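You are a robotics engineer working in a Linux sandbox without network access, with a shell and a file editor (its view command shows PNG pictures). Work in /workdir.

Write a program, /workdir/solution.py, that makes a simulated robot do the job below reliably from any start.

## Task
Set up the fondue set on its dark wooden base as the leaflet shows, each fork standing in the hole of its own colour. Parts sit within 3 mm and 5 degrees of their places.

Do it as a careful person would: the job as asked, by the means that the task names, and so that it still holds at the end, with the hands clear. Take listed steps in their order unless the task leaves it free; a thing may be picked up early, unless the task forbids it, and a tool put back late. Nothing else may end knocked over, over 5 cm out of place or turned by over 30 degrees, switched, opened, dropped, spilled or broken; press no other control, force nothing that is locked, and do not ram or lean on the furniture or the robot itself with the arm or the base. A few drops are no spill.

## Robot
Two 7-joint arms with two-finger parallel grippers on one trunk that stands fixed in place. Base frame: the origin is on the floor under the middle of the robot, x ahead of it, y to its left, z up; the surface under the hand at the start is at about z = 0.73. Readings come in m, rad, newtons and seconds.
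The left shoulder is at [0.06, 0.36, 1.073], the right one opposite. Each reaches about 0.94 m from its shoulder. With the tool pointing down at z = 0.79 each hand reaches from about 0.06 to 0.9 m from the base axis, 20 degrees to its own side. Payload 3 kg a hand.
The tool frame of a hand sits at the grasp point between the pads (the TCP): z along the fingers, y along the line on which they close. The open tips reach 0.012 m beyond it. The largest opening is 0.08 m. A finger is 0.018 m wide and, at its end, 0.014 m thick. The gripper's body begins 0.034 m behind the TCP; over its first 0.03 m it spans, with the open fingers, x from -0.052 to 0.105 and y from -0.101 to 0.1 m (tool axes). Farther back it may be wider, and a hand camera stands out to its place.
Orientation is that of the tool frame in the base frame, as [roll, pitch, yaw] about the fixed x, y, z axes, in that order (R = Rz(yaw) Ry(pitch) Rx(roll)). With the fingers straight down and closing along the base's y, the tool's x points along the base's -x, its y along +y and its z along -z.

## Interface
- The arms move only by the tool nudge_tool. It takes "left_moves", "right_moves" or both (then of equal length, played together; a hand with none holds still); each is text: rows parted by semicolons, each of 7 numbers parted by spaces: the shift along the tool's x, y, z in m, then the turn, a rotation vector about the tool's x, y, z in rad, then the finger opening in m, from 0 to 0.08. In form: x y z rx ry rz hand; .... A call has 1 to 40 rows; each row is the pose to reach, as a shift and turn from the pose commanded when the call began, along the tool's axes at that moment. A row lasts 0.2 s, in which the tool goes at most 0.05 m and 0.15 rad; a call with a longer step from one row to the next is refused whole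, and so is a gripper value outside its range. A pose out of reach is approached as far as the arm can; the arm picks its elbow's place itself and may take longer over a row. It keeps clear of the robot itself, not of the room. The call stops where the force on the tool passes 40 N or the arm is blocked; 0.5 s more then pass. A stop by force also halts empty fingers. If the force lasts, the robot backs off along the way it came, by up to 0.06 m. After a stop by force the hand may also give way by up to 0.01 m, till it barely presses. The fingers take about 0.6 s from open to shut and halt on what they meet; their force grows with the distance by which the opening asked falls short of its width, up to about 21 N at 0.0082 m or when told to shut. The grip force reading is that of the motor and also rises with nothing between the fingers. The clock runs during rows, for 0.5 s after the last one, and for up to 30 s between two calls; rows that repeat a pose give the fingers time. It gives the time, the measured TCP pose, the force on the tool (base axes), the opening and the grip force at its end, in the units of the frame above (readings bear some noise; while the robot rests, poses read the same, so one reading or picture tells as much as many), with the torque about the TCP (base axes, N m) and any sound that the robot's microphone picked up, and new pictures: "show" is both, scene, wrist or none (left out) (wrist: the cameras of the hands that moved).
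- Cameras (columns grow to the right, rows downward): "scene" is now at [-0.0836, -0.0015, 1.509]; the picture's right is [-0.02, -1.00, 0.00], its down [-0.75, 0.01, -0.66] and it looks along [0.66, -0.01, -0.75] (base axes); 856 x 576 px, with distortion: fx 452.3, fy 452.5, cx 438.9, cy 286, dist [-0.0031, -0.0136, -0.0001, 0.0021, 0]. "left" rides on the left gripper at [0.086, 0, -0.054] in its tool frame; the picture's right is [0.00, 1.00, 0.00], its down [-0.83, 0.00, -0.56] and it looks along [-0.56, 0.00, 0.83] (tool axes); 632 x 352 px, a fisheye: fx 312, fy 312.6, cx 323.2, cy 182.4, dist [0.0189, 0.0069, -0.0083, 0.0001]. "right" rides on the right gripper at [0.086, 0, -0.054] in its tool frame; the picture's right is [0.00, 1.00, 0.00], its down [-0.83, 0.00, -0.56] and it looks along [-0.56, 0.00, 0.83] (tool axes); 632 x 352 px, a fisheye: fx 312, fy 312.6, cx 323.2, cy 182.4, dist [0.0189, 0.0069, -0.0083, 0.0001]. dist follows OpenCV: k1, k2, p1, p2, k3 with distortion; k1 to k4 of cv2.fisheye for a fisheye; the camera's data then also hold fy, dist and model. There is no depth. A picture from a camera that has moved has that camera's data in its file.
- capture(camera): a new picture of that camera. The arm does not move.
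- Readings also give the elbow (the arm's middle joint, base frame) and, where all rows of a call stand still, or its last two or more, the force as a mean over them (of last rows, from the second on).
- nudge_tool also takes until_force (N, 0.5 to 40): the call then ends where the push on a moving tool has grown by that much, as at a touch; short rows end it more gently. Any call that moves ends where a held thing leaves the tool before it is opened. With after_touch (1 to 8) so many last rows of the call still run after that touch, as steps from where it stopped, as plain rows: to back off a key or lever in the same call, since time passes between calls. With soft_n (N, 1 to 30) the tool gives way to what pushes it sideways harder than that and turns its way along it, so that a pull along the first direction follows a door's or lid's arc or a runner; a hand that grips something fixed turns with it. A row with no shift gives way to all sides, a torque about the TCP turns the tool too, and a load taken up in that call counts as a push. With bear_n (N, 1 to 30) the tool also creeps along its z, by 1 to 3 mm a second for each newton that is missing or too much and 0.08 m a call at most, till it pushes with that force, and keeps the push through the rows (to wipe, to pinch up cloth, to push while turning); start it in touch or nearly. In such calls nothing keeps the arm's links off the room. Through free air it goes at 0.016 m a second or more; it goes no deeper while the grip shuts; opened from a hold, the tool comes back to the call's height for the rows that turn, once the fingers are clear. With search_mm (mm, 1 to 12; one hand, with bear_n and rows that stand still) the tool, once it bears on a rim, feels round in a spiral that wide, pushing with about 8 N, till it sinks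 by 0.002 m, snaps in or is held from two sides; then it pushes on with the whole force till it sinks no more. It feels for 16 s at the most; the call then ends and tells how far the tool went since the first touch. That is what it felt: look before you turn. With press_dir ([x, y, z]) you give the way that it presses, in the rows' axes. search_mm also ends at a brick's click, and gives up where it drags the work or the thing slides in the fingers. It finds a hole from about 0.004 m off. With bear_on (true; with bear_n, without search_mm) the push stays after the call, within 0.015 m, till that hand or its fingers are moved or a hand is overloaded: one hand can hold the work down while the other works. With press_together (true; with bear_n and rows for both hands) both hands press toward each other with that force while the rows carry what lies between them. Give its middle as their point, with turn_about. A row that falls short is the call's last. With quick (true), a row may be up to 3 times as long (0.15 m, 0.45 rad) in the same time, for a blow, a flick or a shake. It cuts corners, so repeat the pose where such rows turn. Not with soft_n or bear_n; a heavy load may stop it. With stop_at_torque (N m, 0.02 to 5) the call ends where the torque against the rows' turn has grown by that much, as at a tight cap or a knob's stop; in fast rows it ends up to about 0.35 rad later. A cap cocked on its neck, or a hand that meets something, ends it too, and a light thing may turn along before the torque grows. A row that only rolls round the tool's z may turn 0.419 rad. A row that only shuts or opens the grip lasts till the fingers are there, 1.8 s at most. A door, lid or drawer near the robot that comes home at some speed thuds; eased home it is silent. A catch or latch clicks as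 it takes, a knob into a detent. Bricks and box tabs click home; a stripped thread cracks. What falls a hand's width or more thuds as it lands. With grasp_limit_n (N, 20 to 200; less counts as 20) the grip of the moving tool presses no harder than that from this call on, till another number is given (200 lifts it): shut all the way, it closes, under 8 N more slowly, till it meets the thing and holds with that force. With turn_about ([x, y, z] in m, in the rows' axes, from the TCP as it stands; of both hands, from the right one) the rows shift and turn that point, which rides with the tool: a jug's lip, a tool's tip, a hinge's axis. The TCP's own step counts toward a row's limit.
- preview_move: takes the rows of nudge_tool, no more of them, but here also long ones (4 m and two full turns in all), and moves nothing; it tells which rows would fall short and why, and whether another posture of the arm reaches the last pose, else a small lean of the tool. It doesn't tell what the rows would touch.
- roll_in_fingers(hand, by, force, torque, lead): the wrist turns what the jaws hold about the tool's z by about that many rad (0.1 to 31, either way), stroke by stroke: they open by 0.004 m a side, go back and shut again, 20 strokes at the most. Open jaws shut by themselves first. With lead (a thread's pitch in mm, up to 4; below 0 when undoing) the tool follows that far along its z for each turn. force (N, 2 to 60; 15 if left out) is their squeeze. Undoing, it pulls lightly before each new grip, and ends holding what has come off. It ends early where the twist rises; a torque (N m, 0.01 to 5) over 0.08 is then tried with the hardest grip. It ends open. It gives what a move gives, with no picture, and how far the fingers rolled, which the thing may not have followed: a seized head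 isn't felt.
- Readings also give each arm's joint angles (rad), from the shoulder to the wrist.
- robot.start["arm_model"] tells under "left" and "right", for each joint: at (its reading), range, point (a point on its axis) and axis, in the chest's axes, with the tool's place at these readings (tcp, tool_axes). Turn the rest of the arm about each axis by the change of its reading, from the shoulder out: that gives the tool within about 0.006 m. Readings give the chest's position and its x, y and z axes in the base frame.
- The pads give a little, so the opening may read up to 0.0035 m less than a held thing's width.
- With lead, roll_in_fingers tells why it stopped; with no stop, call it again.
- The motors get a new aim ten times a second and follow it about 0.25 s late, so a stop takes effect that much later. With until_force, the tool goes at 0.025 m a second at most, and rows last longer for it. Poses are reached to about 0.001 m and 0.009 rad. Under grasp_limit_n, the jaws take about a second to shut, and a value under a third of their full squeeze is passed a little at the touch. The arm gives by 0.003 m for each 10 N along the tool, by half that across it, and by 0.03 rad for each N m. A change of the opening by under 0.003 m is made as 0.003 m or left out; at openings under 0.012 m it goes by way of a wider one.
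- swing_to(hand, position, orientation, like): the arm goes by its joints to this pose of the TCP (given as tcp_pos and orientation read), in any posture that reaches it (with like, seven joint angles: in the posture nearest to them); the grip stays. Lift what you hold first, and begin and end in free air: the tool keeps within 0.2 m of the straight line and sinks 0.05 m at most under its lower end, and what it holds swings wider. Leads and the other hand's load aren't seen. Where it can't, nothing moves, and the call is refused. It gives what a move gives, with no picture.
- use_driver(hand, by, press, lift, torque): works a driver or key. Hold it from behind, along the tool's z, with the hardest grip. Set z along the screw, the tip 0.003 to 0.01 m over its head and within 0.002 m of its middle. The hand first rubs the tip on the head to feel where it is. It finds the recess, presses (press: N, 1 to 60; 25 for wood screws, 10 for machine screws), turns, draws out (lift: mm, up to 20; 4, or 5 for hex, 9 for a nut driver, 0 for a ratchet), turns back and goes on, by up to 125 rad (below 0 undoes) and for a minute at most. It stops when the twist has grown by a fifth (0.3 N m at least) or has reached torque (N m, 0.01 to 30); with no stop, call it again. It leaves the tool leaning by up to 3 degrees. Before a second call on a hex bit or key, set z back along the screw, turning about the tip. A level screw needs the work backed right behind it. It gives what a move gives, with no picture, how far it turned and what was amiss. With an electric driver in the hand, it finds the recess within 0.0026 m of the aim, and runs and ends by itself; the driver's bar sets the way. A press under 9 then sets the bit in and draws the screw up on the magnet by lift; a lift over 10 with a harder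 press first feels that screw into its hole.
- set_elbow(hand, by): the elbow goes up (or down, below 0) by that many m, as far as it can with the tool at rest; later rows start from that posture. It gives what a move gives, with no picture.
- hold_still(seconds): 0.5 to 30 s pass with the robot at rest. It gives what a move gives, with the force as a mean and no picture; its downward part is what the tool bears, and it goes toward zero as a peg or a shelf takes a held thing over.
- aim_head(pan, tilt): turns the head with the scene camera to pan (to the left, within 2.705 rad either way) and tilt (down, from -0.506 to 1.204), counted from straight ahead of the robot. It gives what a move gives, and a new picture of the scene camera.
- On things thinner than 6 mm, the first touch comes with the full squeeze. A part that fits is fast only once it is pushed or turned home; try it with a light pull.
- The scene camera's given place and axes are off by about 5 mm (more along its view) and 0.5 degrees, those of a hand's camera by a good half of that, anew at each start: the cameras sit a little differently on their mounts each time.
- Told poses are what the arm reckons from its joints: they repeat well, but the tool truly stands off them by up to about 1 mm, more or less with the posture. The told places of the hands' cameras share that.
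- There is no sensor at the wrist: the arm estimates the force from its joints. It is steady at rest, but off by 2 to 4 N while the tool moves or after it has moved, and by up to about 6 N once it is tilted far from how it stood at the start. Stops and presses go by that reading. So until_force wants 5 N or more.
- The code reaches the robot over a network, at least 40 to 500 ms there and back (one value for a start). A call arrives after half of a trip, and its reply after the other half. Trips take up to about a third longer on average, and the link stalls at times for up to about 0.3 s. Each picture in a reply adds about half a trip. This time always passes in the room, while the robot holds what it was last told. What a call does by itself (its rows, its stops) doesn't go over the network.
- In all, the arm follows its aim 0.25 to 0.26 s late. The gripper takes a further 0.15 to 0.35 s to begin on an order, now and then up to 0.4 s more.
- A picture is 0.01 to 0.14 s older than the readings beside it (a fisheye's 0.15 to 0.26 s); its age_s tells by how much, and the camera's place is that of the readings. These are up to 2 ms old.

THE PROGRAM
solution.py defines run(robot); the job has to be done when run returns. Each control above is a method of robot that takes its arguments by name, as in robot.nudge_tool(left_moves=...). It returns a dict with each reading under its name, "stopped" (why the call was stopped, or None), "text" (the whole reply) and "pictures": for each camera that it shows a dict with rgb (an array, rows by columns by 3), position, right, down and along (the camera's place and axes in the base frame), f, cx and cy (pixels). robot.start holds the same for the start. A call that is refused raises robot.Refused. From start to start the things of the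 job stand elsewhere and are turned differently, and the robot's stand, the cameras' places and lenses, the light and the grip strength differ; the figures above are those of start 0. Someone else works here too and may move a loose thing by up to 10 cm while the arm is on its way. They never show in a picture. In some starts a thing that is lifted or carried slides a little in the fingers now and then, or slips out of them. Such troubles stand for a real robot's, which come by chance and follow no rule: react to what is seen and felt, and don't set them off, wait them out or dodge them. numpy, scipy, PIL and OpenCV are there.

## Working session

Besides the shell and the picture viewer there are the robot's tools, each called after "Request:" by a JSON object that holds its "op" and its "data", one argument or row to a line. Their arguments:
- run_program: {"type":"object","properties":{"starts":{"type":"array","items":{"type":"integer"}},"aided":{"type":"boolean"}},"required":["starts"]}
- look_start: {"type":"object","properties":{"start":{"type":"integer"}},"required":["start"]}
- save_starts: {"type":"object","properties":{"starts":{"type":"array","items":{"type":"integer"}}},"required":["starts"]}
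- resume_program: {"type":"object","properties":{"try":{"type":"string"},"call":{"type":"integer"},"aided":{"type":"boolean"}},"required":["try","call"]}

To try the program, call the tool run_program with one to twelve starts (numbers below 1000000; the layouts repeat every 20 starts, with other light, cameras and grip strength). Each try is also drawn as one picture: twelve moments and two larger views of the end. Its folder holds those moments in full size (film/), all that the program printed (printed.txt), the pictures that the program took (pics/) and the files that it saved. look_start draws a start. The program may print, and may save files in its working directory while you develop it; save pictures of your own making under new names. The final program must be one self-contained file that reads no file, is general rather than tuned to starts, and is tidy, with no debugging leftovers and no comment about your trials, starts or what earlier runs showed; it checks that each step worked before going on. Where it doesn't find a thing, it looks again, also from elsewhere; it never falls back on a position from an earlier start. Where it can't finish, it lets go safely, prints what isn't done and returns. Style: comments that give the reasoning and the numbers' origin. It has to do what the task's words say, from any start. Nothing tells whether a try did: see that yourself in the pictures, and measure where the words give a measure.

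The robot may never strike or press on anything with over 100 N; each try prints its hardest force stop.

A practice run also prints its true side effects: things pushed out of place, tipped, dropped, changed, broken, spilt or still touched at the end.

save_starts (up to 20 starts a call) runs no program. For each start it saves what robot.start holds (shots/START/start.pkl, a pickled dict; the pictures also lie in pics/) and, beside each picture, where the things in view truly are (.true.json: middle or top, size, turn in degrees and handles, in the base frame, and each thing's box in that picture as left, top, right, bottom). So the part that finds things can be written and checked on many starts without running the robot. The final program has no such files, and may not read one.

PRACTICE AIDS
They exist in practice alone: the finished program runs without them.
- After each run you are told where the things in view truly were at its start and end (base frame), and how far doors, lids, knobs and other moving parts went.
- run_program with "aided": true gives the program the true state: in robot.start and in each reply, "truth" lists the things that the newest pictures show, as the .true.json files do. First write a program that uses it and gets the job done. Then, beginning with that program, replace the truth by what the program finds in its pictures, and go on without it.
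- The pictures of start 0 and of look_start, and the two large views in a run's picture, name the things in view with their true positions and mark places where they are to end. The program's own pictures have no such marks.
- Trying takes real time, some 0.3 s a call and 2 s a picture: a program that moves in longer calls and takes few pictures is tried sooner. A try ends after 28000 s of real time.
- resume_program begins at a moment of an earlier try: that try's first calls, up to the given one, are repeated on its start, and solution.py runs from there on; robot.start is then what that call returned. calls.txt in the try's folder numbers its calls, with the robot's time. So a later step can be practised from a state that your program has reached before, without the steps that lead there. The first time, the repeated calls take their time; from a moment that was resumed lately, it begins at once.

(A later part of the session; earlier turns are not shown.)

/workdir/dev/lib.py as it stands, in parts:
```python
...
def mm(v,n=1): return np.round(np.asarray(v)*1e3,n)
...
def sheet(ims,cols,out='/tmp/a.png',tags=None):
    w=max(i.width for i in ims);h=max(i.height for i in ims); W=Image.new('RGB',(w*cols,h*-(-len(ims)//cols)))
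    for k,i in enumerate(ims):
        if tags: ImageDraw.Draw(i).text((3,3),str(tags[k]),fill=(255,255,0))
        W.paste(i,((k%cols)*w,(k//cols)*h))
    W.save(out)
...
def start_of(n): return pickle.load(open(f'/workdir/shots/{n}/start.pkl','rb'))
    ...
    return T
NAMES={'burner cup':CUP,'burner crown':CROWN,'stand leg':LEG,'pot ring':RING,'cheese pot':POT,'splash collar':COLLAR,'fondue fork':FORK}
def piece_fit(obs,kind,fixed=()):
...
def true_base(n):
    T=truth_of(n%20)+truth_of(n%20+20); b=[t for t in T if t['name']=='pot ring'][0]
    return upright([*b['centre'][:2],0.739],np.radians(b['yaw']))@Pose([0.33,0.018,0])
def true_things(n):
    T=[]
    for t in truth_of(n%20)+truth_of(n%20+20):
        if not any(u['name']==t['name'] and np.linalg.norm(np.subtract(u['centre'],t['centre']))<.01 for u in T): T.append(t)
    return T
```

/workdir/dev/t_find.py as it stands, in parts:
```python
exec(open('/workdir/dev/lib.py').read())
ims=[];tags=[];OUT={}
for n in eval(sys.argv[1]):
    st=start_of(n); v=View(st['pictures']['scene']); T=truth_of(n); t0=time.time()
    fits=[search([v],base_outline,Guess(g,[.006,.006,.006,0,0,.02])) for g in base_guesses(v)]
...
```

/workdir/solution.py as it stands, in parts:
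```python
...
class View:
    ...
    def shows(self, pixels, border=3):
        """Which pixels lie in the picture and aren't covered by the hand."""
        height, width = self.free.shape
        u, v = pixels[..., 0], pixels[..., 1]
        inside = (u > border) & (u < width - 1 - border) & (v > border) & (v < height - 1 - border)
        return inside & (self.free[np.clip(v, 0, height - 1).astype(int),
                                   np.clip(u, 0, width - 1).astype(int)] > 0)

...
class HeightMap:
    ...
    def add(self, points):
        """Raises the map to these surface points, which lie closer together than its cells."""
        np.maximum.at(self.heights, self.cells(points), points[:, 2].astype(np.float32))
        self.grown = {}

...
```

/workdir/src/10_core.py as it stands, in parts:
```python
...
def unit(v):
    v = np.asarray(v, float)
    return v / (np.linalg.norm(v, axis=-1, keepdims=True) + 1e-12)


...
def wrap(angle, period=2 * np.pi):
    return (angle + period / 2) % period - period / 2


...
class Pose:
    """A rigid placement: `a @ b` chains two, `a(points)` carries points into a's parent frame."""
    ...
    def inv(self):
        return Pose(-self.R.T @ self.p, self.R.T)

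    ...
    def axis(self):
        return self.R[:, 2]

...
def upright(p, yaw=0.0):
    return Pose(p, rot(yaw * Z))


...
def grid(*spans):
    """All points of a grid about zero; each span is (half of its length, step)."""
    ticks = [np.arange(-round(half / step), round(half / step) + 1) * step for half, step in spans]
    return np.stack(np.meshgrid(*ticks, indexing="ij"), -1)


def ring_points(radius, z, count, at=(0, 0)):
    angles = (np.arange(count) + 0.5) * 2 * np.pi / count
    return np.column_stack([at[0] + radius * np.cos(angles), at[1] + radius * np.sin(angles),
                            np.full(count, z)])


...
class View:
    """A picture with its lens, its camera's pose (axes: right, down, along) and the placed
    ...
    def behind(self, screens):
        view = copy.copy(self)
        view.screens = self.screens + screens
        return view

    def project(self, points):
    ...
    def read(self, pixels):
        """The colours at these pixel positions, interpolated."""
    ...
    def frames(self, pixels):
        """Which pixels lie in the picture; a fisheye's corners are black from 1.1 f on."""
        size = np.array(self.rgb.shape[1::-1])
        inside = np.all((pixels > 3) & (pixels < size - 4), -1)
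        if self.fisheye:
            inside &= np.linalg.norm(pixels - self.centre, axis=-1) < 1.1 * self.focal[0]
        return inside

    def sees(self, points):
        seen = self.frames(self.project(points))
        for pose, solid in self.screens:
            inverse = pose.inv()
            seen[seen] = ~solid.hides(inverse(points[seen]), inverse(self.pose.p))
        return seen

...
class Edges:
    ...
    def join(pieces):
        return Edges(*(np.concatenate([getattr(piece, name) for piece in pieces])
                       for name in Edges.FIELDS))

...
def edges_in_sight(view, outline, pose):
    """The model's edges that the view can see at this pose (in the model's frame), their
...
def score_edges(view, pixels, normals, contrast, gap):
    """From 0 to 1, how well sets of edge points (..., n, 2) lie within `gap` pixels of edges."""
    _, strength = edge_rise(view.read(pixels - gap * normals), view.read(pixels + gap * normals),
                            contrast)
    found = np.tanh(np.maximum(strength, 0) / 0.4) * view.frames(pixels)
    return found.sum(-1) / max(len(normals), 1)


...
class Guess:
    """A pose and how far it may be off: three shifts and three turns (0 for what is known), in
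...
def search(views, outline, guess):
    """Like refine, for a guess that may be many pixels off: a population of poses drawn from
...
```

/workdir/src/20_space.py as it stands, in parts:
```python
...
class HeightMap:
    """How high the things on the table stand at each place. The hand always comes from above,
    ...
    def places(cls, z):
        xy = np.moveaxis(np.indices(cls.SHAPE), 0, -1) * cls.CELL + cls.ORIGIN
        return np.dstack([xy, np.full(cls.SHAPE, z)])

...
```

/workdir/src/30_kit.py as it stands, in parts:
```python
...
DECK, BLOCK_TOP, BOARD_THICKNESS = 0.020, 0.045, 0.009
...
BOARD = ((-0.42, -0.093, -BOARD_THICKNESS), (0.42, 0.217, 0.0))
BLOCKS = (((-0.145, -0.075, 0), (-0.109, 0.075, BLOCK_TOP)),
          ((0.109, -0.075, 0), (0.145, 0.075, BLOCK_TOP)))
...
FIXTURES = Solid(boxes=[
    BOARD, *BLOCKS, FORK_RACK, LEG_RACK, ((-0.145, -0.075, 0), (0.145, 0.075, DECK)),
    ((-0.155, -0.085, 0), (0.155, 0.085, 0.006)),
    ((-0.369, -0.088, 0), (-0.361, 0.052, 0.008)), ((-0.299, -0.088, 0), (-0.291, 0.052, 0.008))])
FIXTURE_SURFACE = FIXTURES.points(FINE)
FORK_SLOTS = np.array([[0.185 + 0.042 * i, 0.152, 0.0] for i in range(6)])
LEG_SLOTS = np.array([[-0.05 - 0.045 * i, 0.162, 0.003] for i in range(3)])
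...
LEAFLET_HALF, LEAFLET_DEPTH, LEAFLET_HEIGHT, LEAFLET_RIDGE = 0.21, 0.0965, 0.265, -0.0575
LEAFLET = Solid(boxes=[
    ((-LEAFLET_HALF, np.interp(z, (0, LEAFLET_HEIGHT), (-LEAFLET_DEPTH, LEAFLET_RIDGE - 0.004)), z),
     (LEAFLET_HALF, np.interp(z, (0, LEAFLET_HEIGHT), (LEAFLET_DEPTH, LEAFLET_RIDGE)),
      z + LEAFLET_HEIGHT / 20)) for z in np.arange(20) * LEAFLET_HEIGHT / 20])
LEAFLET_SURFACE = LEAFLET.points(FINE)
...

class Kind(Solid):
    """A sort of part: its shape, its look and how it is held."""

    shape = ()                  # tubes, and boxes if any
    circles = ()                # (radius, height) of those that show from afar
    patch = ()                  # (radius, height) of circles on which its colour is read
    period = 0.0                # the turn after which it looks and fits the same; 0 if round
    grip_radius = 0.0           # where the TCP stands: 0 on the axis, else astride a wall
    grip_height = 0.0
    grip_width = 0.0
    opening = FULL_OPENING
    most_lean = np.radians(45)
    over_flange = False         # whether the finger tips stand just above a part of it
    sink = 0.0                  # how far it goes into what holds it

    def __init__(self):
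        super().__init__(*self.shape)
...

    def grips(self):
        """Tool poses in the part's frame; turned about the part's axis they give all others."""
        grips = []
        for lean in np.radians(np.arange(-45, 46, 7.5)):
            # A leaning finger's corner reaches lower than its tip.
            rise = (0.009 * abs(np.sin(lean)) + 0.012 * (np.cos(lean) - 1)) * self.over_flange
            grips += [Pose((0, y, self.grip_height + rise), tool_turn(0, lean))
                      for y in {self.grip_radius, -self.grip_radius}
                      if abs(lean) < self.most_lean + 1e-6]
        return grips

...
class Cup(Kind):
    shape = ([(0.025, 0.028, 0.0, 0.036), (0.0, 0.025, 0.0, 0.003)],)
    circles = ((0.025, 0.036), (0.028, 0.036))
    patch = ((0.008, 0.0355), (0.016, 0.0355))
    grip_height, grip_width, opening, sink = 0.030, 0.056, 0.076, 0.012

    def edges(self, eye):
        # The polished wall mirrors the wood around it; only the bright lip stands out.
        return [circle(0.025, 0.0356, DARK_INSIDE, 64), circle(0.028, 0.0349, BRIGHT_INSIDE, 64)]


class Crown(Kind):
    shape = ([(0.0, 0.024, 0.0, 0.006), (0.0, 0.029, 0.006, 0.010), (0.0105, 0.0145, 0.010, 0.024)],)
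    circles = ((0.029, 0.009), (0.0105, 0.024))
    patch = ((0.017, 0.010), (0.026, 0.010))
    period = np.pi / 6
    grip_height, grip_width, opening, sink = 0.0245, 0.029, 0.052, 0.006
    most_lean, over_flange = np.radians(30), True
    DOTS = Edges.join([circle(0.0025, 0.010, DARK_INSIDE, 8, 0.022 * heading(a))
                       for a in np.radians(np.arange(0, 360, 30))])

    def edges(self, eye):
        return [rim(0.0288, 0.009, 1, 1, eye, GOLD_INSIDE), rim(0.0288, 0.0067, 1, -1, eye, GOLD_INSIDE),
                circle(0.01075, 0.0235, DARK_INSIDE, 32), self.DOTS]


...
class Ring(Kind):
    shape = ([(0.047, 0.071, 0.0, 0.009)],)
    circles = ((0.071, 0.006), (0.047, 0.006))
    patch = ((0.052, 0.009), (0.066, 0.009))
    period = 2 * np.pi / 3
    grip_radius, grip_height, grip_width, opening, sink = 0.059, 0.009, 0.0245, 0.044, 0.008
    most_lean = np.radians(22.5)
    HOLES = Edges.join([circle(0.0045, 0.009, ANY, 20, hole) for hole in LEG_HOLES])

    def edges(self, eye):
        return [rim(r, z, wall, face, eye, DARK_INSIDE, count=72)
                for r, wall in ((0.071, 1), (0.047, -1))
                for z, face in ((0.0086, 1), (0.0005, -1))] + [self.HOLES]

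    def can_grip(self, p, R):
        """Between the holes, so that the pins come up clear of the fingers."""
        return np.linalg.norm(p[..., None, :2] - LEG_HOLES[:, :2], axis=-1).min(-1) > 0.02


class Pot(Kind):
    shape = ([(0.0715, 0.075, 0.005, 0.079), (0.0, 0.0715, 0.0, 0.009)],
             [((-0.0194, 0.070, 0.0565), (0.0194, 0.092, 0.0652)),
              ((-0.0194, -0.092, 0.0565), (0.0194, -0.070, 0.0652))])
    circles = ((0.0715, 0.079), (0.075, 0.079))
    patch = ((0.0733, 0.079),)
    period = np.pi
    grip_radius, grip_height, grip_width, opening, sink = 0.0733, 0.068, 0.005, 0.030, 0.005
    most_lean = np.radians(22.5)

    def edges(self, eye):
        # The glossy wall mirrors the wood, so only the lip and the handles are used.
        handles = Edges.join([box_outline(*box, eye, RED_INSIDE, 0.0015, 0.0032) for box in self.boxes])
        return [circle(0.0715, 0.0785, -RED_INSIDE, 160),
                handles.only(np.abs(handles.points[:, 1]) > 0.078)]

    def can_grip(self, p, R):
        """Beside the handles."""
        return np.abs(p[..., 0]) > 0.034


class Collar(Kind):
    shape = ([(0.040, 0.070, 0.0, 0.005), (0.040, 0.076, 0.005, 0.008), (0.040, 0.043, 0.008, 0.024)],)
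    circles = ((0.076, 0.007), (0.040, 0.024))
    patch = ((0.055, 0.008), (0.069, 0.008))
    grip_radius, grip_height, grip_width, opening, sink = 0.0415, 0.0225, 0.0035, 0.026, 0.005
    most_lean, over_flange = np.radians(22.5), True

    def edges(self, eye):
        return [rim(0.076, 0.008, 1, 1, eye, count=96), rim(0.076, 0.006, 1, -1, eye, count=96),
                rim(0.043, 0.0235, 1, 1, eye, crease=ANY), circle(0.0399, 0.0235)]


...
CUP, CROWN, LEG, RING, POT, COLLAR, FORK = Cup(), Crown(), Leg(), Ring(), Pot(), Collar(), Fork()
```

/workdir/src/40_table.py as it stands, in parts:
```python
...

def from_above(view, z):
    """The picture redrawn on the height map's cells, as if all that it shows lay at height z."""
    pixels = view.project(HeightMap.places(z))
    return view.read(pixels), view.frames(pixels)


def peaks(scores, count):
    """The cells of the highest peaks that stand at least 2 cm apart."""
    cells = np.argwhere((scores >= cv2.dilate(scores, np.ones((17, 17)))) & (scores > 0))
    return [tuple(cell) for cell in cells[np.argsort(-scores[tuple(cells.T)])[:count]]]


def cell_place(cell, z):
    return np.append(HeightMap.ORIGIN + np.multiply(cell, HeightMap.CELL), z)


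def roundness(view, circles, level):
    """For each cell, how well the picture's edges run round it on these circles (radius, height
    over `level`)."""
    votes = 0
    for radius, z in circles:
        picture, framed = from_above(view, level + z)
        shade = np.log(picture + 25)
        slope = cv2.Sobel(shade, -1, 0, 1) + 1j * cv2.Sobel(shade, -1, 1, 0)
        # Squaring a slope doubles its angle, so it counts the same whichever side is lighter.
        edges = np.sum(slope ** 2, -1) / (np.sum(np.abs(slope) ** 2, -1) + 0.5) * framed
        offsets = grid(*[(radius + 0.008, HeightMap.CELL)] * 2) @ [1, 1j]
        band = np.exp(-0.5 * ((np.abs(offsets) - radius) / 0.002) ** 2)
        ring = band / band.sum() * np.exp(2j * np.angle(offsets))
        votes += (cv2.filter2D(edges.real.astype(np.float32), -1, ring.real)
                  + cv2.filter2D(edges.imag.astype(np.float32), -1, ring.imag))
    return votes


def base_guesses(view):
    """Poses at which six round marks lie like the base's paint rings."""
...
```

```bash
cd /workdir && python - <<'E'
p='src/40_table.py'; s=open(p).read()
s+='''

def find_base(view):
    """The best fit of base and board anywhere in a picture from afar."""
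    return max((search([view], base_outline, Guess(pose, [0.006, 0.006, 0.006, 0, 0, 0.02]))
                for pose in base_guesses(view)), key=lambda fit: fit.support)


def find_leaflet(view, base):
    """The leaflet stands along the side of the board that bears the racks, facing it."""
    side = BOARD[1][1] + LEAFLET_DEPTH + 0.01
    guesses = [Guess(base @ upright((x, side, -BOARD_THICKNESS), np.pi), [0.04, 0.02, 0, 0, 0, 0.05])
               for x in np.linspace(-0.3, 0.3, 7)]
    return max((search([view], leaflet_outline, guess) for guess in guesses),
               key=lambda fit: fit.support * fit.in_view).pose


def fit_loose(view, kind, pose, shift, tilt):
    """Fits a part that stands near `pose`, turned any way about its axis."""
    def guess(pose, sigma):
        # The top is what shows best, so a tilt is counted about that.
        return Guess(pose, sigma, pose @ Pose(kind.height * Z))

    def agreement(pose):
        edges, normals, _ = edges_in_sight(view, kind.outline, pose)
        score = score_edges(view, view.project(pose(edges.points)), normals, edges.contrast, 2)
        return (score - 0.2) * len(normals)

    fit = search([view], kind.outline, guess(pose, [shift, shift, 0.004, tilt, tilt, 0]))
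    if kind.period:
        turned = max((fit.pose @ upright((0, 0, 0), share * kind.period)
                      for share in np.linspace(-0.5, 0.5, 41)), key=agreement)
        fit = search([view], kind.outline, guess(turned, [0.002, 0.002, 0.002, 0.03, 0.03, 0.04]))
    return fit


def hue(colours):
    """The direction of the middle colour on the colour wheel, as a unit vector."""
    red, green, blue = np.median(colours, 0)
    return unit([red - (green + blue) / 2, (green - blue) * np.sqrt(3) / 2])


class Part:
    """One part. Its pose is in the base's frame, and None while it is held or not found."""

    def __init__(self, kind, pose=None):
        self.kind, self.pose = kind, pose
        self.name = kind.name
        self.seat = None

    @property
    def seated(self):
        """Whether it was last seen in its seat, with a third to spare of the 3 mm and 5 degrees
        that the job allows."""
        if self.pose is None or self.seat is None:
            return False
        off = self.seat.inv() @ self.pose
        turn = wrap(off.yaw, self.kind.period) if self.kind.period else 0
        return (np.linalg.norm(off(self.kind.height / 2 * Z) - self.kind.height / 2 * Z) < 0.002
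                and np.hypot(off.tilt, turn) < np.radians(3.3))


class Table:
    """The base's pose, and all else relative to it, so that a better look at the base sets the
    rest right as well."""

    def __init__(self, base, leaflet):
        self.base, self.leaflet = base, base.inv() @ leaflet
        self.parts = []
        self.clutter = np.zeros((0, 3))

    def of(self, kind):
        return [part for part in self.parts if part.kind is kind]

    def standing(self, but=None):
        return [part for part in self.parts if part.pose is not None and part is not but]

    def screens(self, but=None):
        return [(self.base, FIXTURES), (self.base @ self.leaflet, LEAFLET)] + [
            (self.base @ part.pose, part.kind) for part in self.standing(but)]

    def heights(self, but=None, clutter=True):
        heights = HeightMap(self.base.p[2] - BOARD_THICKNESS)
        heights.add(self.base(np.concatenate(
            [FIXTURE_SURFACE, self.leaflet(LEAFLET_SURFACE), self.clutter[:None if clutter else 0]]
            + [part.pose(part.kind.surface) for part in self.standing(but)])))
        return heights

    def note_clutter(self, view):
        """Whatever lies round the board and isn't of the table's colour is taken to stand up to
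        45 mm high, wherever its pixels allow that."""
        view = view.behind(self.screens())
        floor = grid((0.65, 0.005), (0.45, 0.005), (0, 1)).reshape(-1, 3) - BOARD_THICKNESS * Z
        floor = floor[np.any((floor < BOARD[0]) | (floor > BOARD[1]), 1)]
        tints = []
        for z in (0, 0.015, 0.03, 0.045):
            points = self.base(floor + z * Z)
            # Where the line of sight goes on to meet a known thing, the pixel is explained.
            ray = points - view.pose.p
            beyond = view.pose.p + ray * (ray[:, 2:] - z) / ray[:, 2:]
            shade = np.log(view.read(view.project(points)) + 10)
            tints.append((z, view.sees(beyond), np.diff(shade, axis=1)))
        wood = np.median(tints[0][2][tints[0][1]], 0)
        spots = np.concatenate([floor[seen & (np.abs(tint - wood).max(1) > 0.13)] + z * Z
                                for z, seen, tint in tints[1:]])
        self.clutter = (spots[:, None] + ring_points(0.002, 0, 4)).reshape(-1, 3)

    def is_free(self, part, pose):
        """Whether the middle of a part at this pose would be outside all that is known."""
        middle = pose(part.kind.height / 2 * Z)
        in_leaflet = np.all(np.abs(self.leaflet.inv()(middle)[:2]) < (LEAFLET_HALF, LEAFLET_DEPTH))
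        in_base = np.all(np.abs(middle[:2]) < BLOCKS[1][1][:2])
        return not (in_leaflet or in_base or any(
            np.linalg.norm((other.pose.p - middle)[:2]) < max(other.kind.radius, part.kind.radius)
            for other in self.standing(part)))

    def find(self, view, part):
        """Searches the whole picture for a round part; notes its pose and tells if it is there."""
        kind, view = part.kind, view.behind(self.screens(part))
        level, best = self.base.p[2] + kind.stands_at, None
        for cell in peaks(roundness(view, kind.circles, level), 8):
            pose = upright(cell_place(cell, level))
            if self.is_free(part, self.base.inv() @ pose):
                fit = fit_loose(view, kind, pose, 0.004, 0.12)
                if kind.shows(view, fit) and (best is None or fit.support > best.support):
                    best = fit
        if best:
            part.pose = self.base.inv() @ best.pose
        return best is not None
'''
open(p,'w').write(s)
p='src/30_kit.py'; s=open(p).read()
s=s.replace("""    patch = ()                  # (radius, height) of circles on which its colour is read
""","""    patch = ()                  # (radius, height) of circles on which its colour is read
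    blueness = (0.0, np.inf)    # the range of its blue as a share of its red; wood has about 0.5
    stands_at = 0.0             # how far over the board it is laid out
""")
s=s.replace("""    def grips(self):
        \"\"\"Tool poses""","""    def shows(self, view, fit):
        \"\"\"Whether a fit is one of this part, by its edges and by its colour.\"\"\"
        if fit.support < 0.45 or fit.in_view < 0.25:
            return False
        colours = view.colours(fit.pose(self.patch_points))
        if len(colours) == 0:
            return True
        red, _, blue = np.median(colours, 0) + 1
        return self.blueness[0] < blue / red < self.blueness[1]

    def grips(self):
        \"\"\"Tool poses""")
s=s.replace("""    patch = ((0.052, 0.009), (0.066, 0.009))
""","""    patch = ((0.052, 0.009), (0.066, 0.009))
    stands_at = 0.008
""")
s=s.replace("patch = ((0.0733, 0.079),)","patch = ((0.04, 0.079), (0.06, 0.079))")
open(p,'w').write(s)
E
cat > dev/t_parts.py <<'E'
exec(open('/workdir/dev/lib.py').read())
R={k:[] for k in NAMES}; ims=[]
for n in eval(sys.argv[1]):
    t0=time.time(); st=start_of(n); v=View(st['pictures']['scene']); f=find_base(v); T=Table(f.pose,find_leaflet(v,f.pose)); tb=true_base(n); line_=[]
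    for name in ('burner crown','pot ring','splash collar','cheese pot','burner cup'):
        k=NAMES[name]; part=Part(k); T.parts.append(part); ok=T.find(v,part); t=[t for t in true_things(n) if t['name']==name][0]
        if not ok: line_.append(k.name+' MISSING'); continue
        P=tb@part.pose; c=np.median(v.colours((T.base@part.pose)(k.patch_points)),0)+1
        line_.append('%s %.0f/%.0f/%.0f b%.2f'%(k.name,1e3*np.linalg.norm(P(k.height/2*Z)-t['centre']),np.degrees(P.tilt)-t['tilt'],np.degrees(wrap(P.yaw-np.radians(t['yaw']),k.period or 1e-9)),c[2]/c[0]))
    T.parts+=[Part(LEG,Pose(p)) for p in LEG_SLOTS]+[Part(FORK,Pose(p)) for p in FORK_SLOTS]
    T.note_clutter(v); t1=time.time(); H=T.heights()
    print(n,mm(T.leaflet.p[:2],0),' | '.join(line_),'%.1fs %.2fs'%(t1-t0,time.time()-t1),flush=True)
    if len(ims)<6:
        p,_=from_above(v,.73); h=np.clip((H.heights-.725)/.1,0,1)[...,None]**.6*255*np.ones(3); ims.append(Image.fromarray(np.hstack([a[60:470,90:660][::-1,::-1] for a in (p,h)]).astype(np.uint8)).resize((948,341)))
sheet(ims,2)
E
(python dev/t_parts.py "range(20,40)" > /tmp/o2.txt &); python dev/t_parts.py "[0,4,6,8,15,19,1,2,3,5,7,9,10,11,12,13,14,16,17,18]"; sleep 3; cat /tmp/o2.txt
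```

```text
0 [-202.  320.] crown 1/2/0 b0.33 | ring 2/1/0 b0.89 | collar 2/2/0 b0.87 | pot 2/2/3 b0.76 | cup 4/-10/-0 b0.83 9.1s 0.82s
4 [-199.  332.] crown MISSING | ring 1/0/1 b0.85 | collar 3/2/0 b0.88 | pot 1/1/-2 b0.77 | cup 4/5/0 b0.81 8.9s 0.70s
6 [-202.  324.] crown 3/1/-3 b0.36 | ring 2/1/0 b0.89 | collar 2/1/0 b0.89 | pot 3/2/-1 b0.76 | cup 5/2/-0 b0.85 10.7s 0.06s
8 [-201.  330.] crown 11/-17/13 b0.32 | ring 3/1/0 b0.86 | collar 3/1/0 b0.82 | pot 5/1/-13 b0.77 | cup 17/1/-0 b0.83 9.8s 0.10s
15 [-202.  324.] crown 1/4/1 b0.60 | ring 2/1/0 b0.88 | collar 1/1/0 b0.84 | pot 11/0/13 b0.77 | cup 8/-6/0 b0.81 9.1s 0.08s
19 [-197.  328.] crown 2/2/-3 b0.38 | ring 4/1/-1 b0.93 | collar 1/0/0 b0.93 | pot 4/2/1 b0.81 | cup 818/5/0 b0.48 9.6s 0.06s
1 [-199.  320.] crown 2/2/-5 b0.34 | ring 2/1/3 b0.96 | collar 1/1/-0 b0.93 | pot 3/1/-44 b0.86 | cup 7/-8/0 b0.94 9.2s 0.69s
2 [-216.  327.] crown 5/-2/2 b0.34 | ring 1/1/0 b0.93 | collar 1/1/-0 b0.91 | pot 4/2/-12 b0.77 | cup 4/3/-0 b0.82 9.6s 0.12s
3 [-261.  335.] crown 2/2/1 b0.41 | ring 3/1/-0 b0.92 | collar 1/1/-0 b0.89 | pot 4/2/-2 b0.75 | cup 3/2/0 b0.87 9.2s 0.45s
5 [-202.  322.] crown 1/1/1 b0.35 | ring 2/1/0 b0.96 | collar 1/1/-0 b0.95 | pot 2/1/80 b0.83 | cup 3/2/0 b0.89 8.7s 0.71s
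7 [-199.  320.] crown 1/2/2 b0.41 | ring 3/0/-0 b1.05 | collar 2/0/0 b1.05 | pot 4/2/-23 b0.89 | cup 6/-8/-0 b0.97 8.8s 0.16s
9 [-200.  324.] crown 1/3/-3 b0.37 | ring 2/1/-0 b0.85 | collar 1/1/0 b0.88 | pot 4/3/-1 b0.72 | cup 7/-6/-0 b0.77 9.7s 0.09s
10 [-198.  324.] crown 1/2/-4 b0.38 | ring 2/0/-1 b0.86 | collar 1/1/0 b0.85 | pot 4/2/41 b0.73 | cup 6/-8/0 b0.78 9.8s 0.69s
11 [-203.  319.] crown 1/2/-2 b0.32 | ring 1/1/0 b0.84 | collar 2/1/-0 b0.82 | pot 3/2/59 b0.75 | cup 5/-10/0 b0.79 9.8s 0.22s
12 [-229.  328.] crown 5/-10/2 b0.53 | ring 1/1/-0 b0.88 | collar 1/0/0 b0.85 | pot 4/1/6 b0.79 | cup 2/3/0 b0.80 9.6s 0.20s
13 [-200.  326.] crown 8/-6/-3 b0.37 | ring 4/0/0 b0.83 | collar 2/2/0 b0.81 | pot 3/1/-0 b0.71 | cup 5/2/0 b0.78 10.0s 0.06s
14 [-199.  322.] crown 12/5/-4 b0.39 | ring 3/0/-0 b0.92 | collar 0/1/0 b0.84 | pot 4/1/1 b0.82 | cup 2/3/0 b0.86 9.5s 0.69s
16 [-202.  324.] crown 1/2/0 b0.42 | ring 2/1/0 b1.01 | collar 2/1/0 b0.97 | pot 3/1/4 b0.88 | cup 5/-9/-0 b0.93 11.1s 0.68s
17 [-199.  322.] crown 5/-6/-2 b0.44 | ring 2/0/-0 b0.86 | collar 1/1/-0 b0.86 | pot 4/2/11 b0.76 | cup 1020/5/-0 b0.44 10.2s 0.67s
18 [-198.  324.] crown 2/3/-2 b0.42 | ring 3/0/-0 b0.87 | collar 2/2/0 b0.86 | pot 4/2/-46 b0.77 | cup 792/-12/0 b0.43 9.8s 0.07s
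20 [-200.  321.] crown 1/1/0 b0.33 | ring 3/0/0 b0.92 | collar 1/0/-0 b0.90 | pot 3/1/3 b0.80 | cup 6/-10/0 b0.85 8.4s 0.08s
21 [-198.  322.] crown 1/2/-1 b0.35 | ring 3/0/-0 b0.93 | collar 1/0/0 b0.92 | pot 3/2/-43 b0.83 | cup 6/-7/-0 b0.88 9.7s 0.09s
22 [-215.  326.] crown 5/-6/1 b0.51 | ring 2/0/0 b1.07 | collar 1/0/0 b1.00 | pot 3/1/-12 b0.92 | cup 4/3/0 b1.03 9.6s 0.09s
23 [-263.  331.] crown 2/2/1 b0.38 | ring 2/0/-0 b0.92 | collar 2/1/-0 b0.88 | pot 2/1/-7 b0.78 | cup 3/2/0 b0.85 9.2s 0.11s
24 [-201.  329.] crown MISSING | ring 1/0/0 b0.86 | collar 2/2/0 b0.86 | pot 2/1/-1 b0.76 | cup 3/5/-0 b0.82 7.4s 0.09s
25 [-198.  321.] crown 1/2/-2 b0.30 | ring 2/0/-0 b0.90 | collar 1/0/-0 b0.86 | pot 3/1/-1 b0.79 | cup 2/3/0 b0.84 8.4s 0.06s
26 [-201.  319.] crown 1/0/0 b0.32 | ring 2/1/0 b0.91 | collar 2/1/-0 b0.88 | pot 5/1/-1 b0.78 | cup 2/2/0 b0.85 8.3s 0.49s
27 [-199.  320.] crown 1/0/-1 b0.34 | ring 1/1/-0 b0.79 | collar 1/1/0 b0.78 | pot MISSING | cup 7/-7/-0 b0.78 8.8s 0.16s
28 [-199.  326.] crown 4/-16/3 b0.31 | ring 3/1/-0 b0.84 | collar 1/1/-0 b0.93 | pot 681/14/5 b0.99 | cup 14/1/0 b0.84 10.2s 0.63s
29 [-197.  325.] crown 1/1/-5 b0.41 | ring 3/0/-0 b0.91 | collar 1/1/0 b0.89 | pot 5/3/3 b0.75 | cup 8/-6/-0 b0.82 8.8s 0.05s
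30 [-199.  320.] crown 1/2/-11 b0.37 | ring 1111/13/30 b0.41 | collar 2/0/0 b0.83 | pot 5/3/-30 b0.75 | cup 6/-9/0 b0.82 8.8s 0.67s
31 [-197.  321.] crown 1/1/-2 b0.43 | ring 2/1/-1 b1.11 | collar 1/1/-0 b1.13 | pot 6/2/-49 b0.95 | cup 6/-12/-0 b1.07 8.9s 0.69s
32 [-226.  325.] crown 5/-11/-0 b0.45 | ring 2/0/-0 b0.81 | collar 1/1/-0 b0.84 | pot 3/1/6 b0.73 | cup 2/7/-0 b0.80 9.4s 0.67s
33 [-200.  323.] crown 6/-5/-2 b0.66 | ring 1/0/-0 b0.97 | collar 2/1/0 b0.92 | pot 5/1/-0 b0.82 | cup 2/2/0 b0.88 8.6s 0.17s
34 [-198.  323.] crown 12/7/-4 b0.37 | ring 3/0/-0 b0.92 | collar 1/0/0 b0.92 | pot 4/2/5 b0.79 | cup 3/4/-0 b0.87 9.4s 0.70s
35 [-200.  326.] crown 2/2/2 b0.41 | ring 2/0/-0 b1.03 | collar 1/1/-0 b0.92 | pot 11/-0/17 b0.87 | cup 9/-7/-0 b0.97 8.8s 0.08s
36 [-202.  327.] crown 2/1/0 b0.39 | ring 3/0/0 b0.94 | collar 3/0/0 b0.89 | pot 4/0/34 b0.83 | cup 6/-8/-0 b0.88 10.3s 0.14s
37 [-202.  322.] crown 5/-4/-2 b0.33 | ring 2/1/0 b0.92 | collar 1/2/-0 b0.91 | pot 4/2/-7 b0.77 | cup 1/1/0 b0.78 10.3s 0.67s
38 [-202.  324.] crown 2/2/-2 b0.43 | ring 4/1/1 b0.87 | collar 2/1/0 b0.90 | pot 5/2/-44 b0.75 | cup 806/-12/0 b0.40 11.3s 0.18s
39 [-199.  321.] crown 1/2/-0 b0.35 | ring 4/1/-0 b0.93 | collar 2/1/-0 b0.93 | pot 3/2/2 b0.80 | cup 832/5/0 b0.48 9.5s 0.22s
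```

```bash
cd /workdir && python - <<'E'
p='src/30_kit.py'; s=open(p).read()
s=s.replace("    patch = ((0.008, 0.0355), (0.016, 0.0355))\n","    patch, blueness = ((0.008, 0.0355), (0.016, 0.0355)), GREY\n")
s=s.replace("    patch = ((0.017, 0.010), (0.026, 0.010))\n","    patch, blueness = ((0.017, 0.010), (0.026, 0.010)), (0.0, 0.72)\n")
s=s.replace("    patch = ((0.052, 0.009), (0.066, 0.009))\n","    patch, blueness = ((0.052, 0.009), (0.066, 0.009)), GREY\n")
s=s.replace("    patch = ((0.04, 0.079), (0.06, 0.079))\n","    patch, blueness = ((0.04, 0.079), (0.06, 0.079)), GREY\n")
s=s.replace("    patch = ((0.055, 0.008), (0.069, 0.008))\n","    patch, blueness = ((0.055, 0.008), (0.069, 0.008)), GREY\n")
s=s.replace("""    blueness = (0.0, np.inf)    # the range of its blue as a share of its red; wood has about 0.5
""","""    blueness = (0.0, np.inf)    # the range of its blue as a share of its red
""")
s=s.replace("""class Kind(Solid):""","""GREY = (0.6, 1.5)               # blue over red of a colourless thing in any light; wood has 0.5


class Kind(Solid):""")
open(p,'w').write(s)
E
python dev/t_parts.py "[0,4,6,18,15,19]"
```

```text
0 [-202.  320.] crown 1/2/0 b0.33 | ring 2/1/0 b0.89 | collar 2/2/0 b0.87 | pot 2/2/3 b0.76 | cup 4/-10/-0 b0.83 10.2s 0.09s
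4 [-199.  332.] crown MISSING | ring 1/0/1 b0.85 | collar 3/2/0 b0.88 | pot 1/1/-2 b0.77 | cup 4/5/0 b0.81 8.7s 0.06s
6 [-202.  324.] crown 3/1/-3 b0.36 | ring 2/1/0 b0.89 | collar 2/1/0 b0.89 | pot 3/2/-1 b0.76 | cup 5/2/-0 b0.85 11.0s 0.05s
18 [-198.  324.] crown 2/3/-2 b0.42 | ring 3/0/-0 b0.87 | collar 2/2/0 b0.86 | pot 4/2/-46 b0.77 | cup 7/-13/0 b0.84 9.9s 0.07s
15 [-202.  324.] crown 1/4/1 b0.60 | ring 2/1/0 b0.88 | collar 1/1/0 b0.84 | pot 11/0/13 b0.77 | cup 8/-6/0 b0.81 9.1s 0.08s
19 [-197.  328.] crown 2/2/-3 b0.38 | ring 4/1/-1 b0.93 | collar 1/0/0 b0.93 | pot 4/2/1 b0.81 | cup 3/4/0 b0.87 9.2s 0.06s
```

View /tmp/a.png

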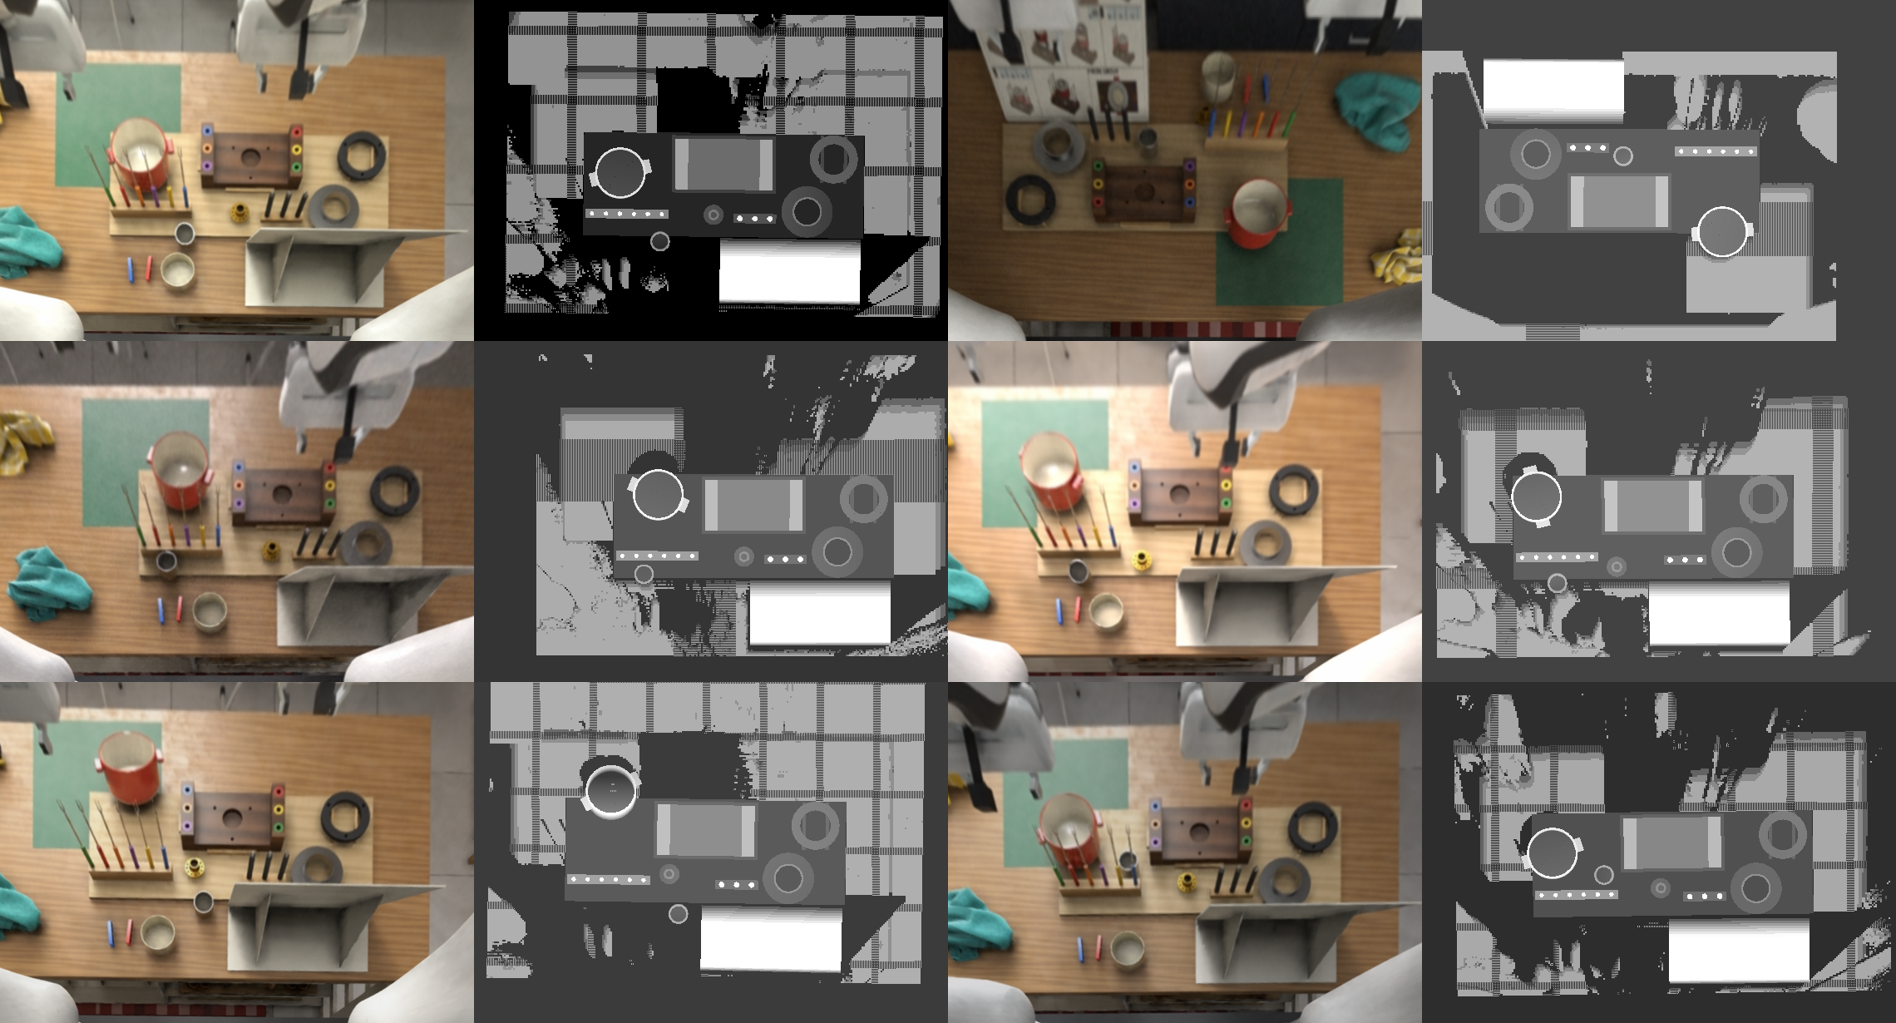

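```bash
cd /workdir && python - <<'E'
p='src/40_table.py'; s=open(p).read()
a=s.index('    def note_clutter'); b=s.index('    def is_free')
s=s[:a]+'''    def note_clutter(self, view):
        """Whatever lies round the board and is 9 degrees off the table's hue, which neither
        glare nor shade change, is taken to stand up to 45 mm high, as its pixels allow."""
        floor = grid((0.65, 0.003), (0.45, 0.003), (0, 1))[:, :, 0] - BOARD_THICKNESS * Z
        outside = np.max(np.maximum(BOARD[0] - floor, floor - BOARD[1]), -1)
        points, view = self.base(floor), view.behind(self.screens())
        bare = outside > 0.005
        bare[bare] = view.sees(points[bare])
        colours = cv2.blur(view.read(view.project(points)), (3, 3))
        odd = bare & (hue(colours) @ hue(np.median(colours[bare & (outside < 0.1)], 0)) < 0.988)
        odd = cv2.morphologyEx(odd.astype(np.uint8), cv2.MORPH_OPEN, np.ones((3, 3))) > 0
        sight = view.pose.p - points[odd]
        self.clutter = self.base.inv()(np.concatenate(
            [points[odd] + z * sight / sight[:, 2:] for z in (0.015, 0.03, 0.045)]))

'''+s[b:]
a=s.index('def hue'); b=s.index('class Part')
s=s[:a]+'''def hue(colours):
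    """Where colours (..., 3) lie on the colour wheel, as unit vectors."""
    return unit(colours @ np.array([[1, -0.5, -0.5], [0, 0.866, -0.866]]).T)


'''+s[b:]
open(p,'w').write(s)
E
python dev/t_parts.py "[0,4,6,18,15,31]"
```

```text
0 [-202.  320.] crown 1/2/0 b0.33 | ring 2/1/0 b0.89 | collar 2/2/0 b0.87 | pot 2/2/3 b0.76 | cup 4/-10/-0 b0.83 8.4s 0.06s
4 [-199.  332.] crown MISSING | ring 1/0/1 b0.85 | collar 3/2/0 b0.88 | pot 1/1/-2 b0.77 | cup 4/5/0 b0.81 7.6s 0.05s
6 [-202.  324.] crown 3/1/-3 b0.36 | ring 2/1/0 b0.89 | collar 2/1/0 b0.89 | pot 3/2/-1 b0.76 | cup 5/2/-0 b0.85 9.2s 0.05s
18 [-198.  324.] crown 2/3/-2 b0.42 | ring 3/0/-0 b0.87 | collar 2/2/0 b0.86 | pot 4/2/-46 b0.77 | cup 7/-13/0 b0.84 8.7s 0.05s
15 [-202.  324.] crown 1/4/1 b0.60 | ring 2/1/0 b0.88 | collar 1/1/0 b0.84 | pot 11/0/13 b0.77 | cup 8/-6/0 b0.81 8.4s 0.05s
31 [-197.  321.] crown 1/1/-2 b0.43 | ring 2/1/-1 b1.11 | collar 1/1/-0 b1.13 | pot 6/2/-49 b0.95 | cup 6/-12/-0 b1.07 9.1s 0.05s
```

View /tmp/a.png

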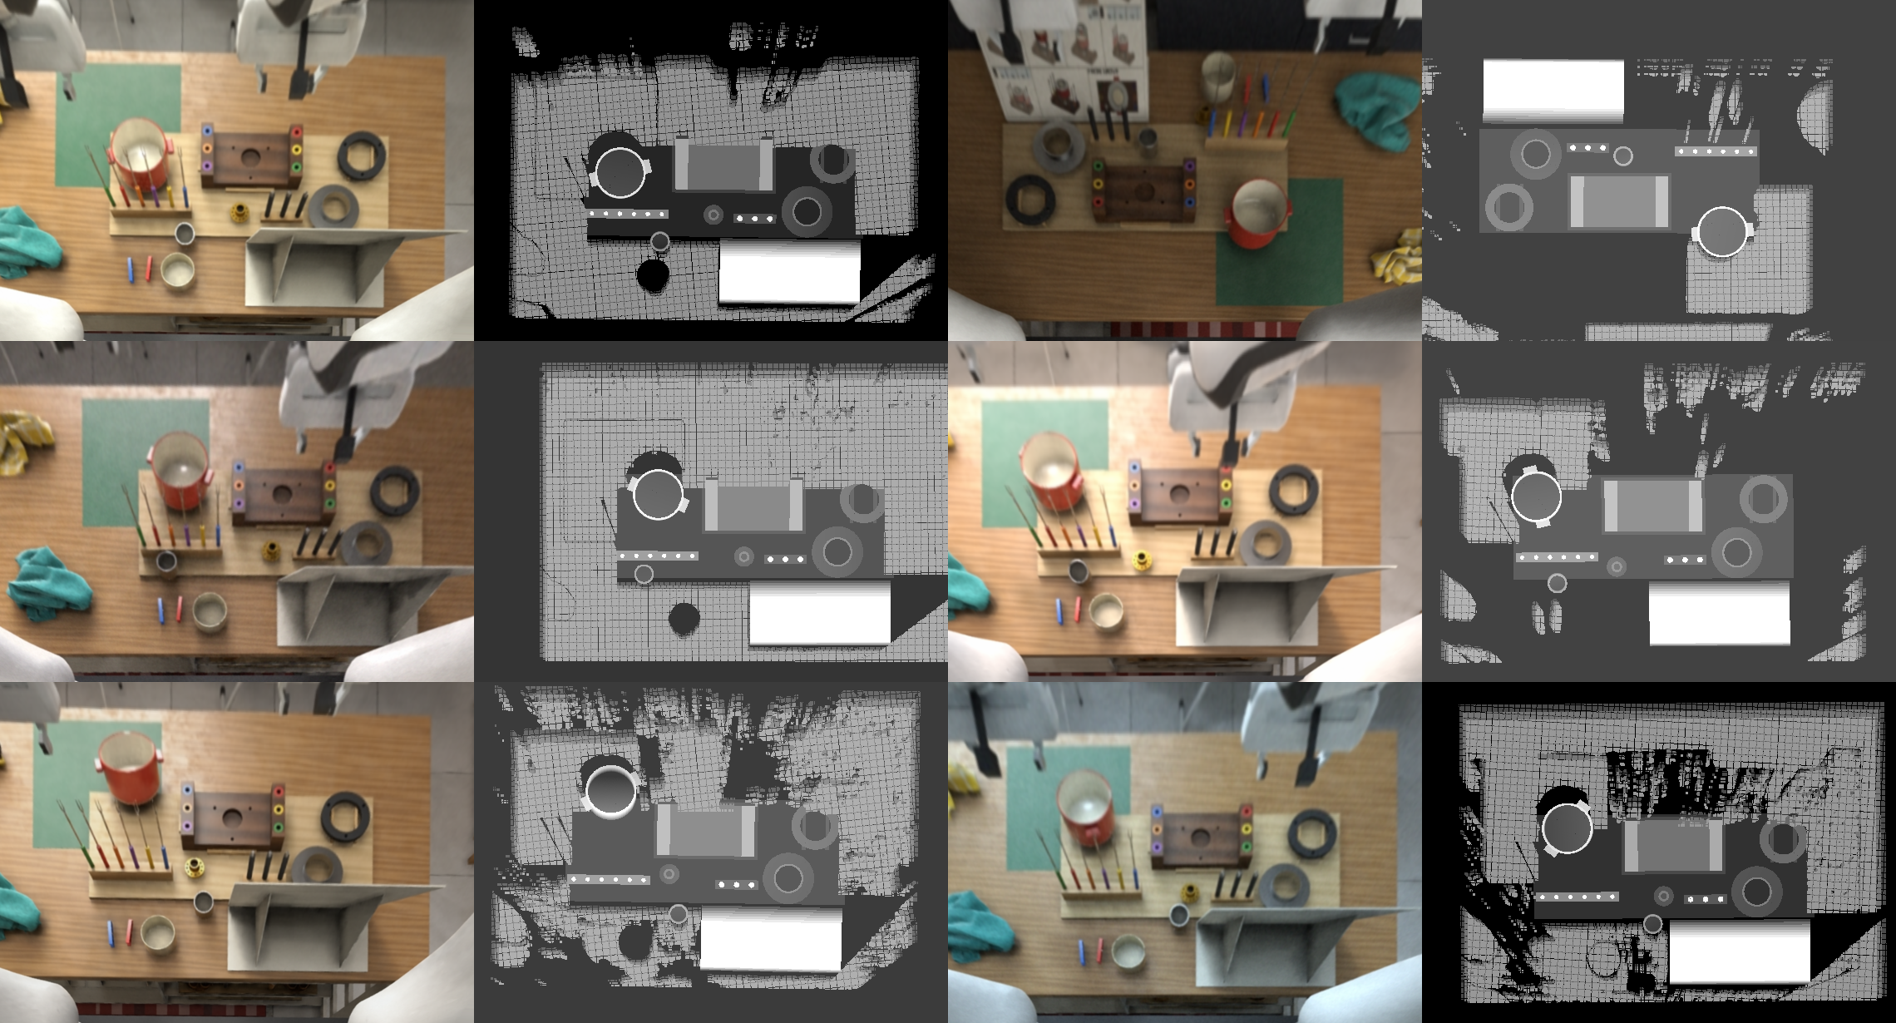

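```bash
cd /workdir && python - <<'E'
p='src/40_table.py'; s=open(p).read()
a=s.index('    def note_clutter'); b=s.index('    def is_free')
s=s[:a]+'''    def note_clutter(self, view):
        """Clear edges round the board that no known thing explains are taken as the rims of
        other things, up to 45 mm high. The wood's grain stays under the threshold."""
        level = self.base.p[2] - BOARD_THICKNESS
        floor = HeightMap.places(level)
        local = self.base.inv()(floor)[..., :2]
        outside = np.max(np.maximum(BOARD[0][:2] - local, local - BOARD[1][:2]), -1)
        bare = (outside > 0) & (outside < 0.25)
        bare[bare] = view.behind(self.screens()).sees(floor[bare])
        bare = cv2.erode(bare.astype(np.uint8), np.ones((9, 9))) > 0
        rims = floor[bare & (np.sum(np.abs(slopes(view, level)) ** 2, -1) > 0.5)]
        sight = view.pose.p - rims
        self.clutter = self.base.inv()(np.concatenate(
            [rims + z * sight / sight[:, 2:] for z in (0.015, 0.03, 0.045)]))

'''+s[b:]
s=s.replace('''def from_above(view, z):
    """The picture redrawn on the height map's cells, as if all that it shows lay at height z."""
    pixels = view.project(HeightMap.places(z))
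    return view.read(pixels), view.frames(pixels)
''','''def slopes(view, z):
    """The picture redrawn on the height map's cells, as if all that it shows lay at height z:
    for each colour, the slope of its logarithm, as a complex number."""
    pixels = view.project(HeightMap.places(z))
    shade = np.log(view.read(pixels) + 25)
    return (cv2.Sobel(shade, -1, 0, 1) + 1j * cv2.Sobel(shade, -1, 1, 0)) * view.frames(pixels)[..., None]
''')
s=s.replace('''        picture, framed = from_above(view, level + z)
        shade = np.log(picture + 25)
        slope = cv2.Sobel(shade, -1, 0, 1) + 1j * cv2.Sobel(shade, -1, 1, 0)
''','''        slope = slopes(view, level + z)
''').replace("+ 0.5) * framed","+ 0.5)")
open(p,'w').write(s)
E
sed -i 's/p,_=from_above(v,.73)/p=v.read(v.project(HeightMap.places(.73)))/' dev/t_parts.py; python dev/t_parts.py "[0,4,6,18,15,31]"
```

```text
0 [-202.  320.] crown 1/2/0 b0.33 | ring 2/1/0 b0.89 | collar 2/2/0 b0.87 | pot 2/2/3 b0.76 | cup 4/-10/-0 b0.83 9.6s 0.04s
4 [-199.  332.] crown MISSING | ring 1/0/1 b0.85 | collar 3/2/0 b0.88 | pot 1/1/-2 b0.77 | cup 4/5/0 b0.81 8.2s 0.04s
6 [-202.  324.] crown 3/1/-3 b0.36 | ring 2/1/0 b0.89 | collar 2/1/0 b0.89 | pot 3/2/-1 b0.76 | cup 5/2/-0 b0.85 9.6s 0.04s
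18 [-198.  324.] crown 2/3/-2 b0.42 | ring 3/0/-0 b0.87 | collar 2/2/0 b0.86 | pot 4/2/-46 b0.77 | cup 7/-13/0 b0.84 9.2s 0.04s
15 [-202.  324.] crown 1/4/1 b0.60 | ring 2/1/0 b0.88 | collar 1/1/0 b0.84 | pot 11/0/13 b0.77 | cup 8/-6/0 b0.81 9.1s 0.05s
31 [-197.  321.] crown 1/1/-2 b0.43 | ring 2/1/-1 b1.11 | collar 1/1/-0 b1.13 | pot 6/2/-49 b0.95 | cup 6/-12/-0 b1.07 9.5s 0.04s
```

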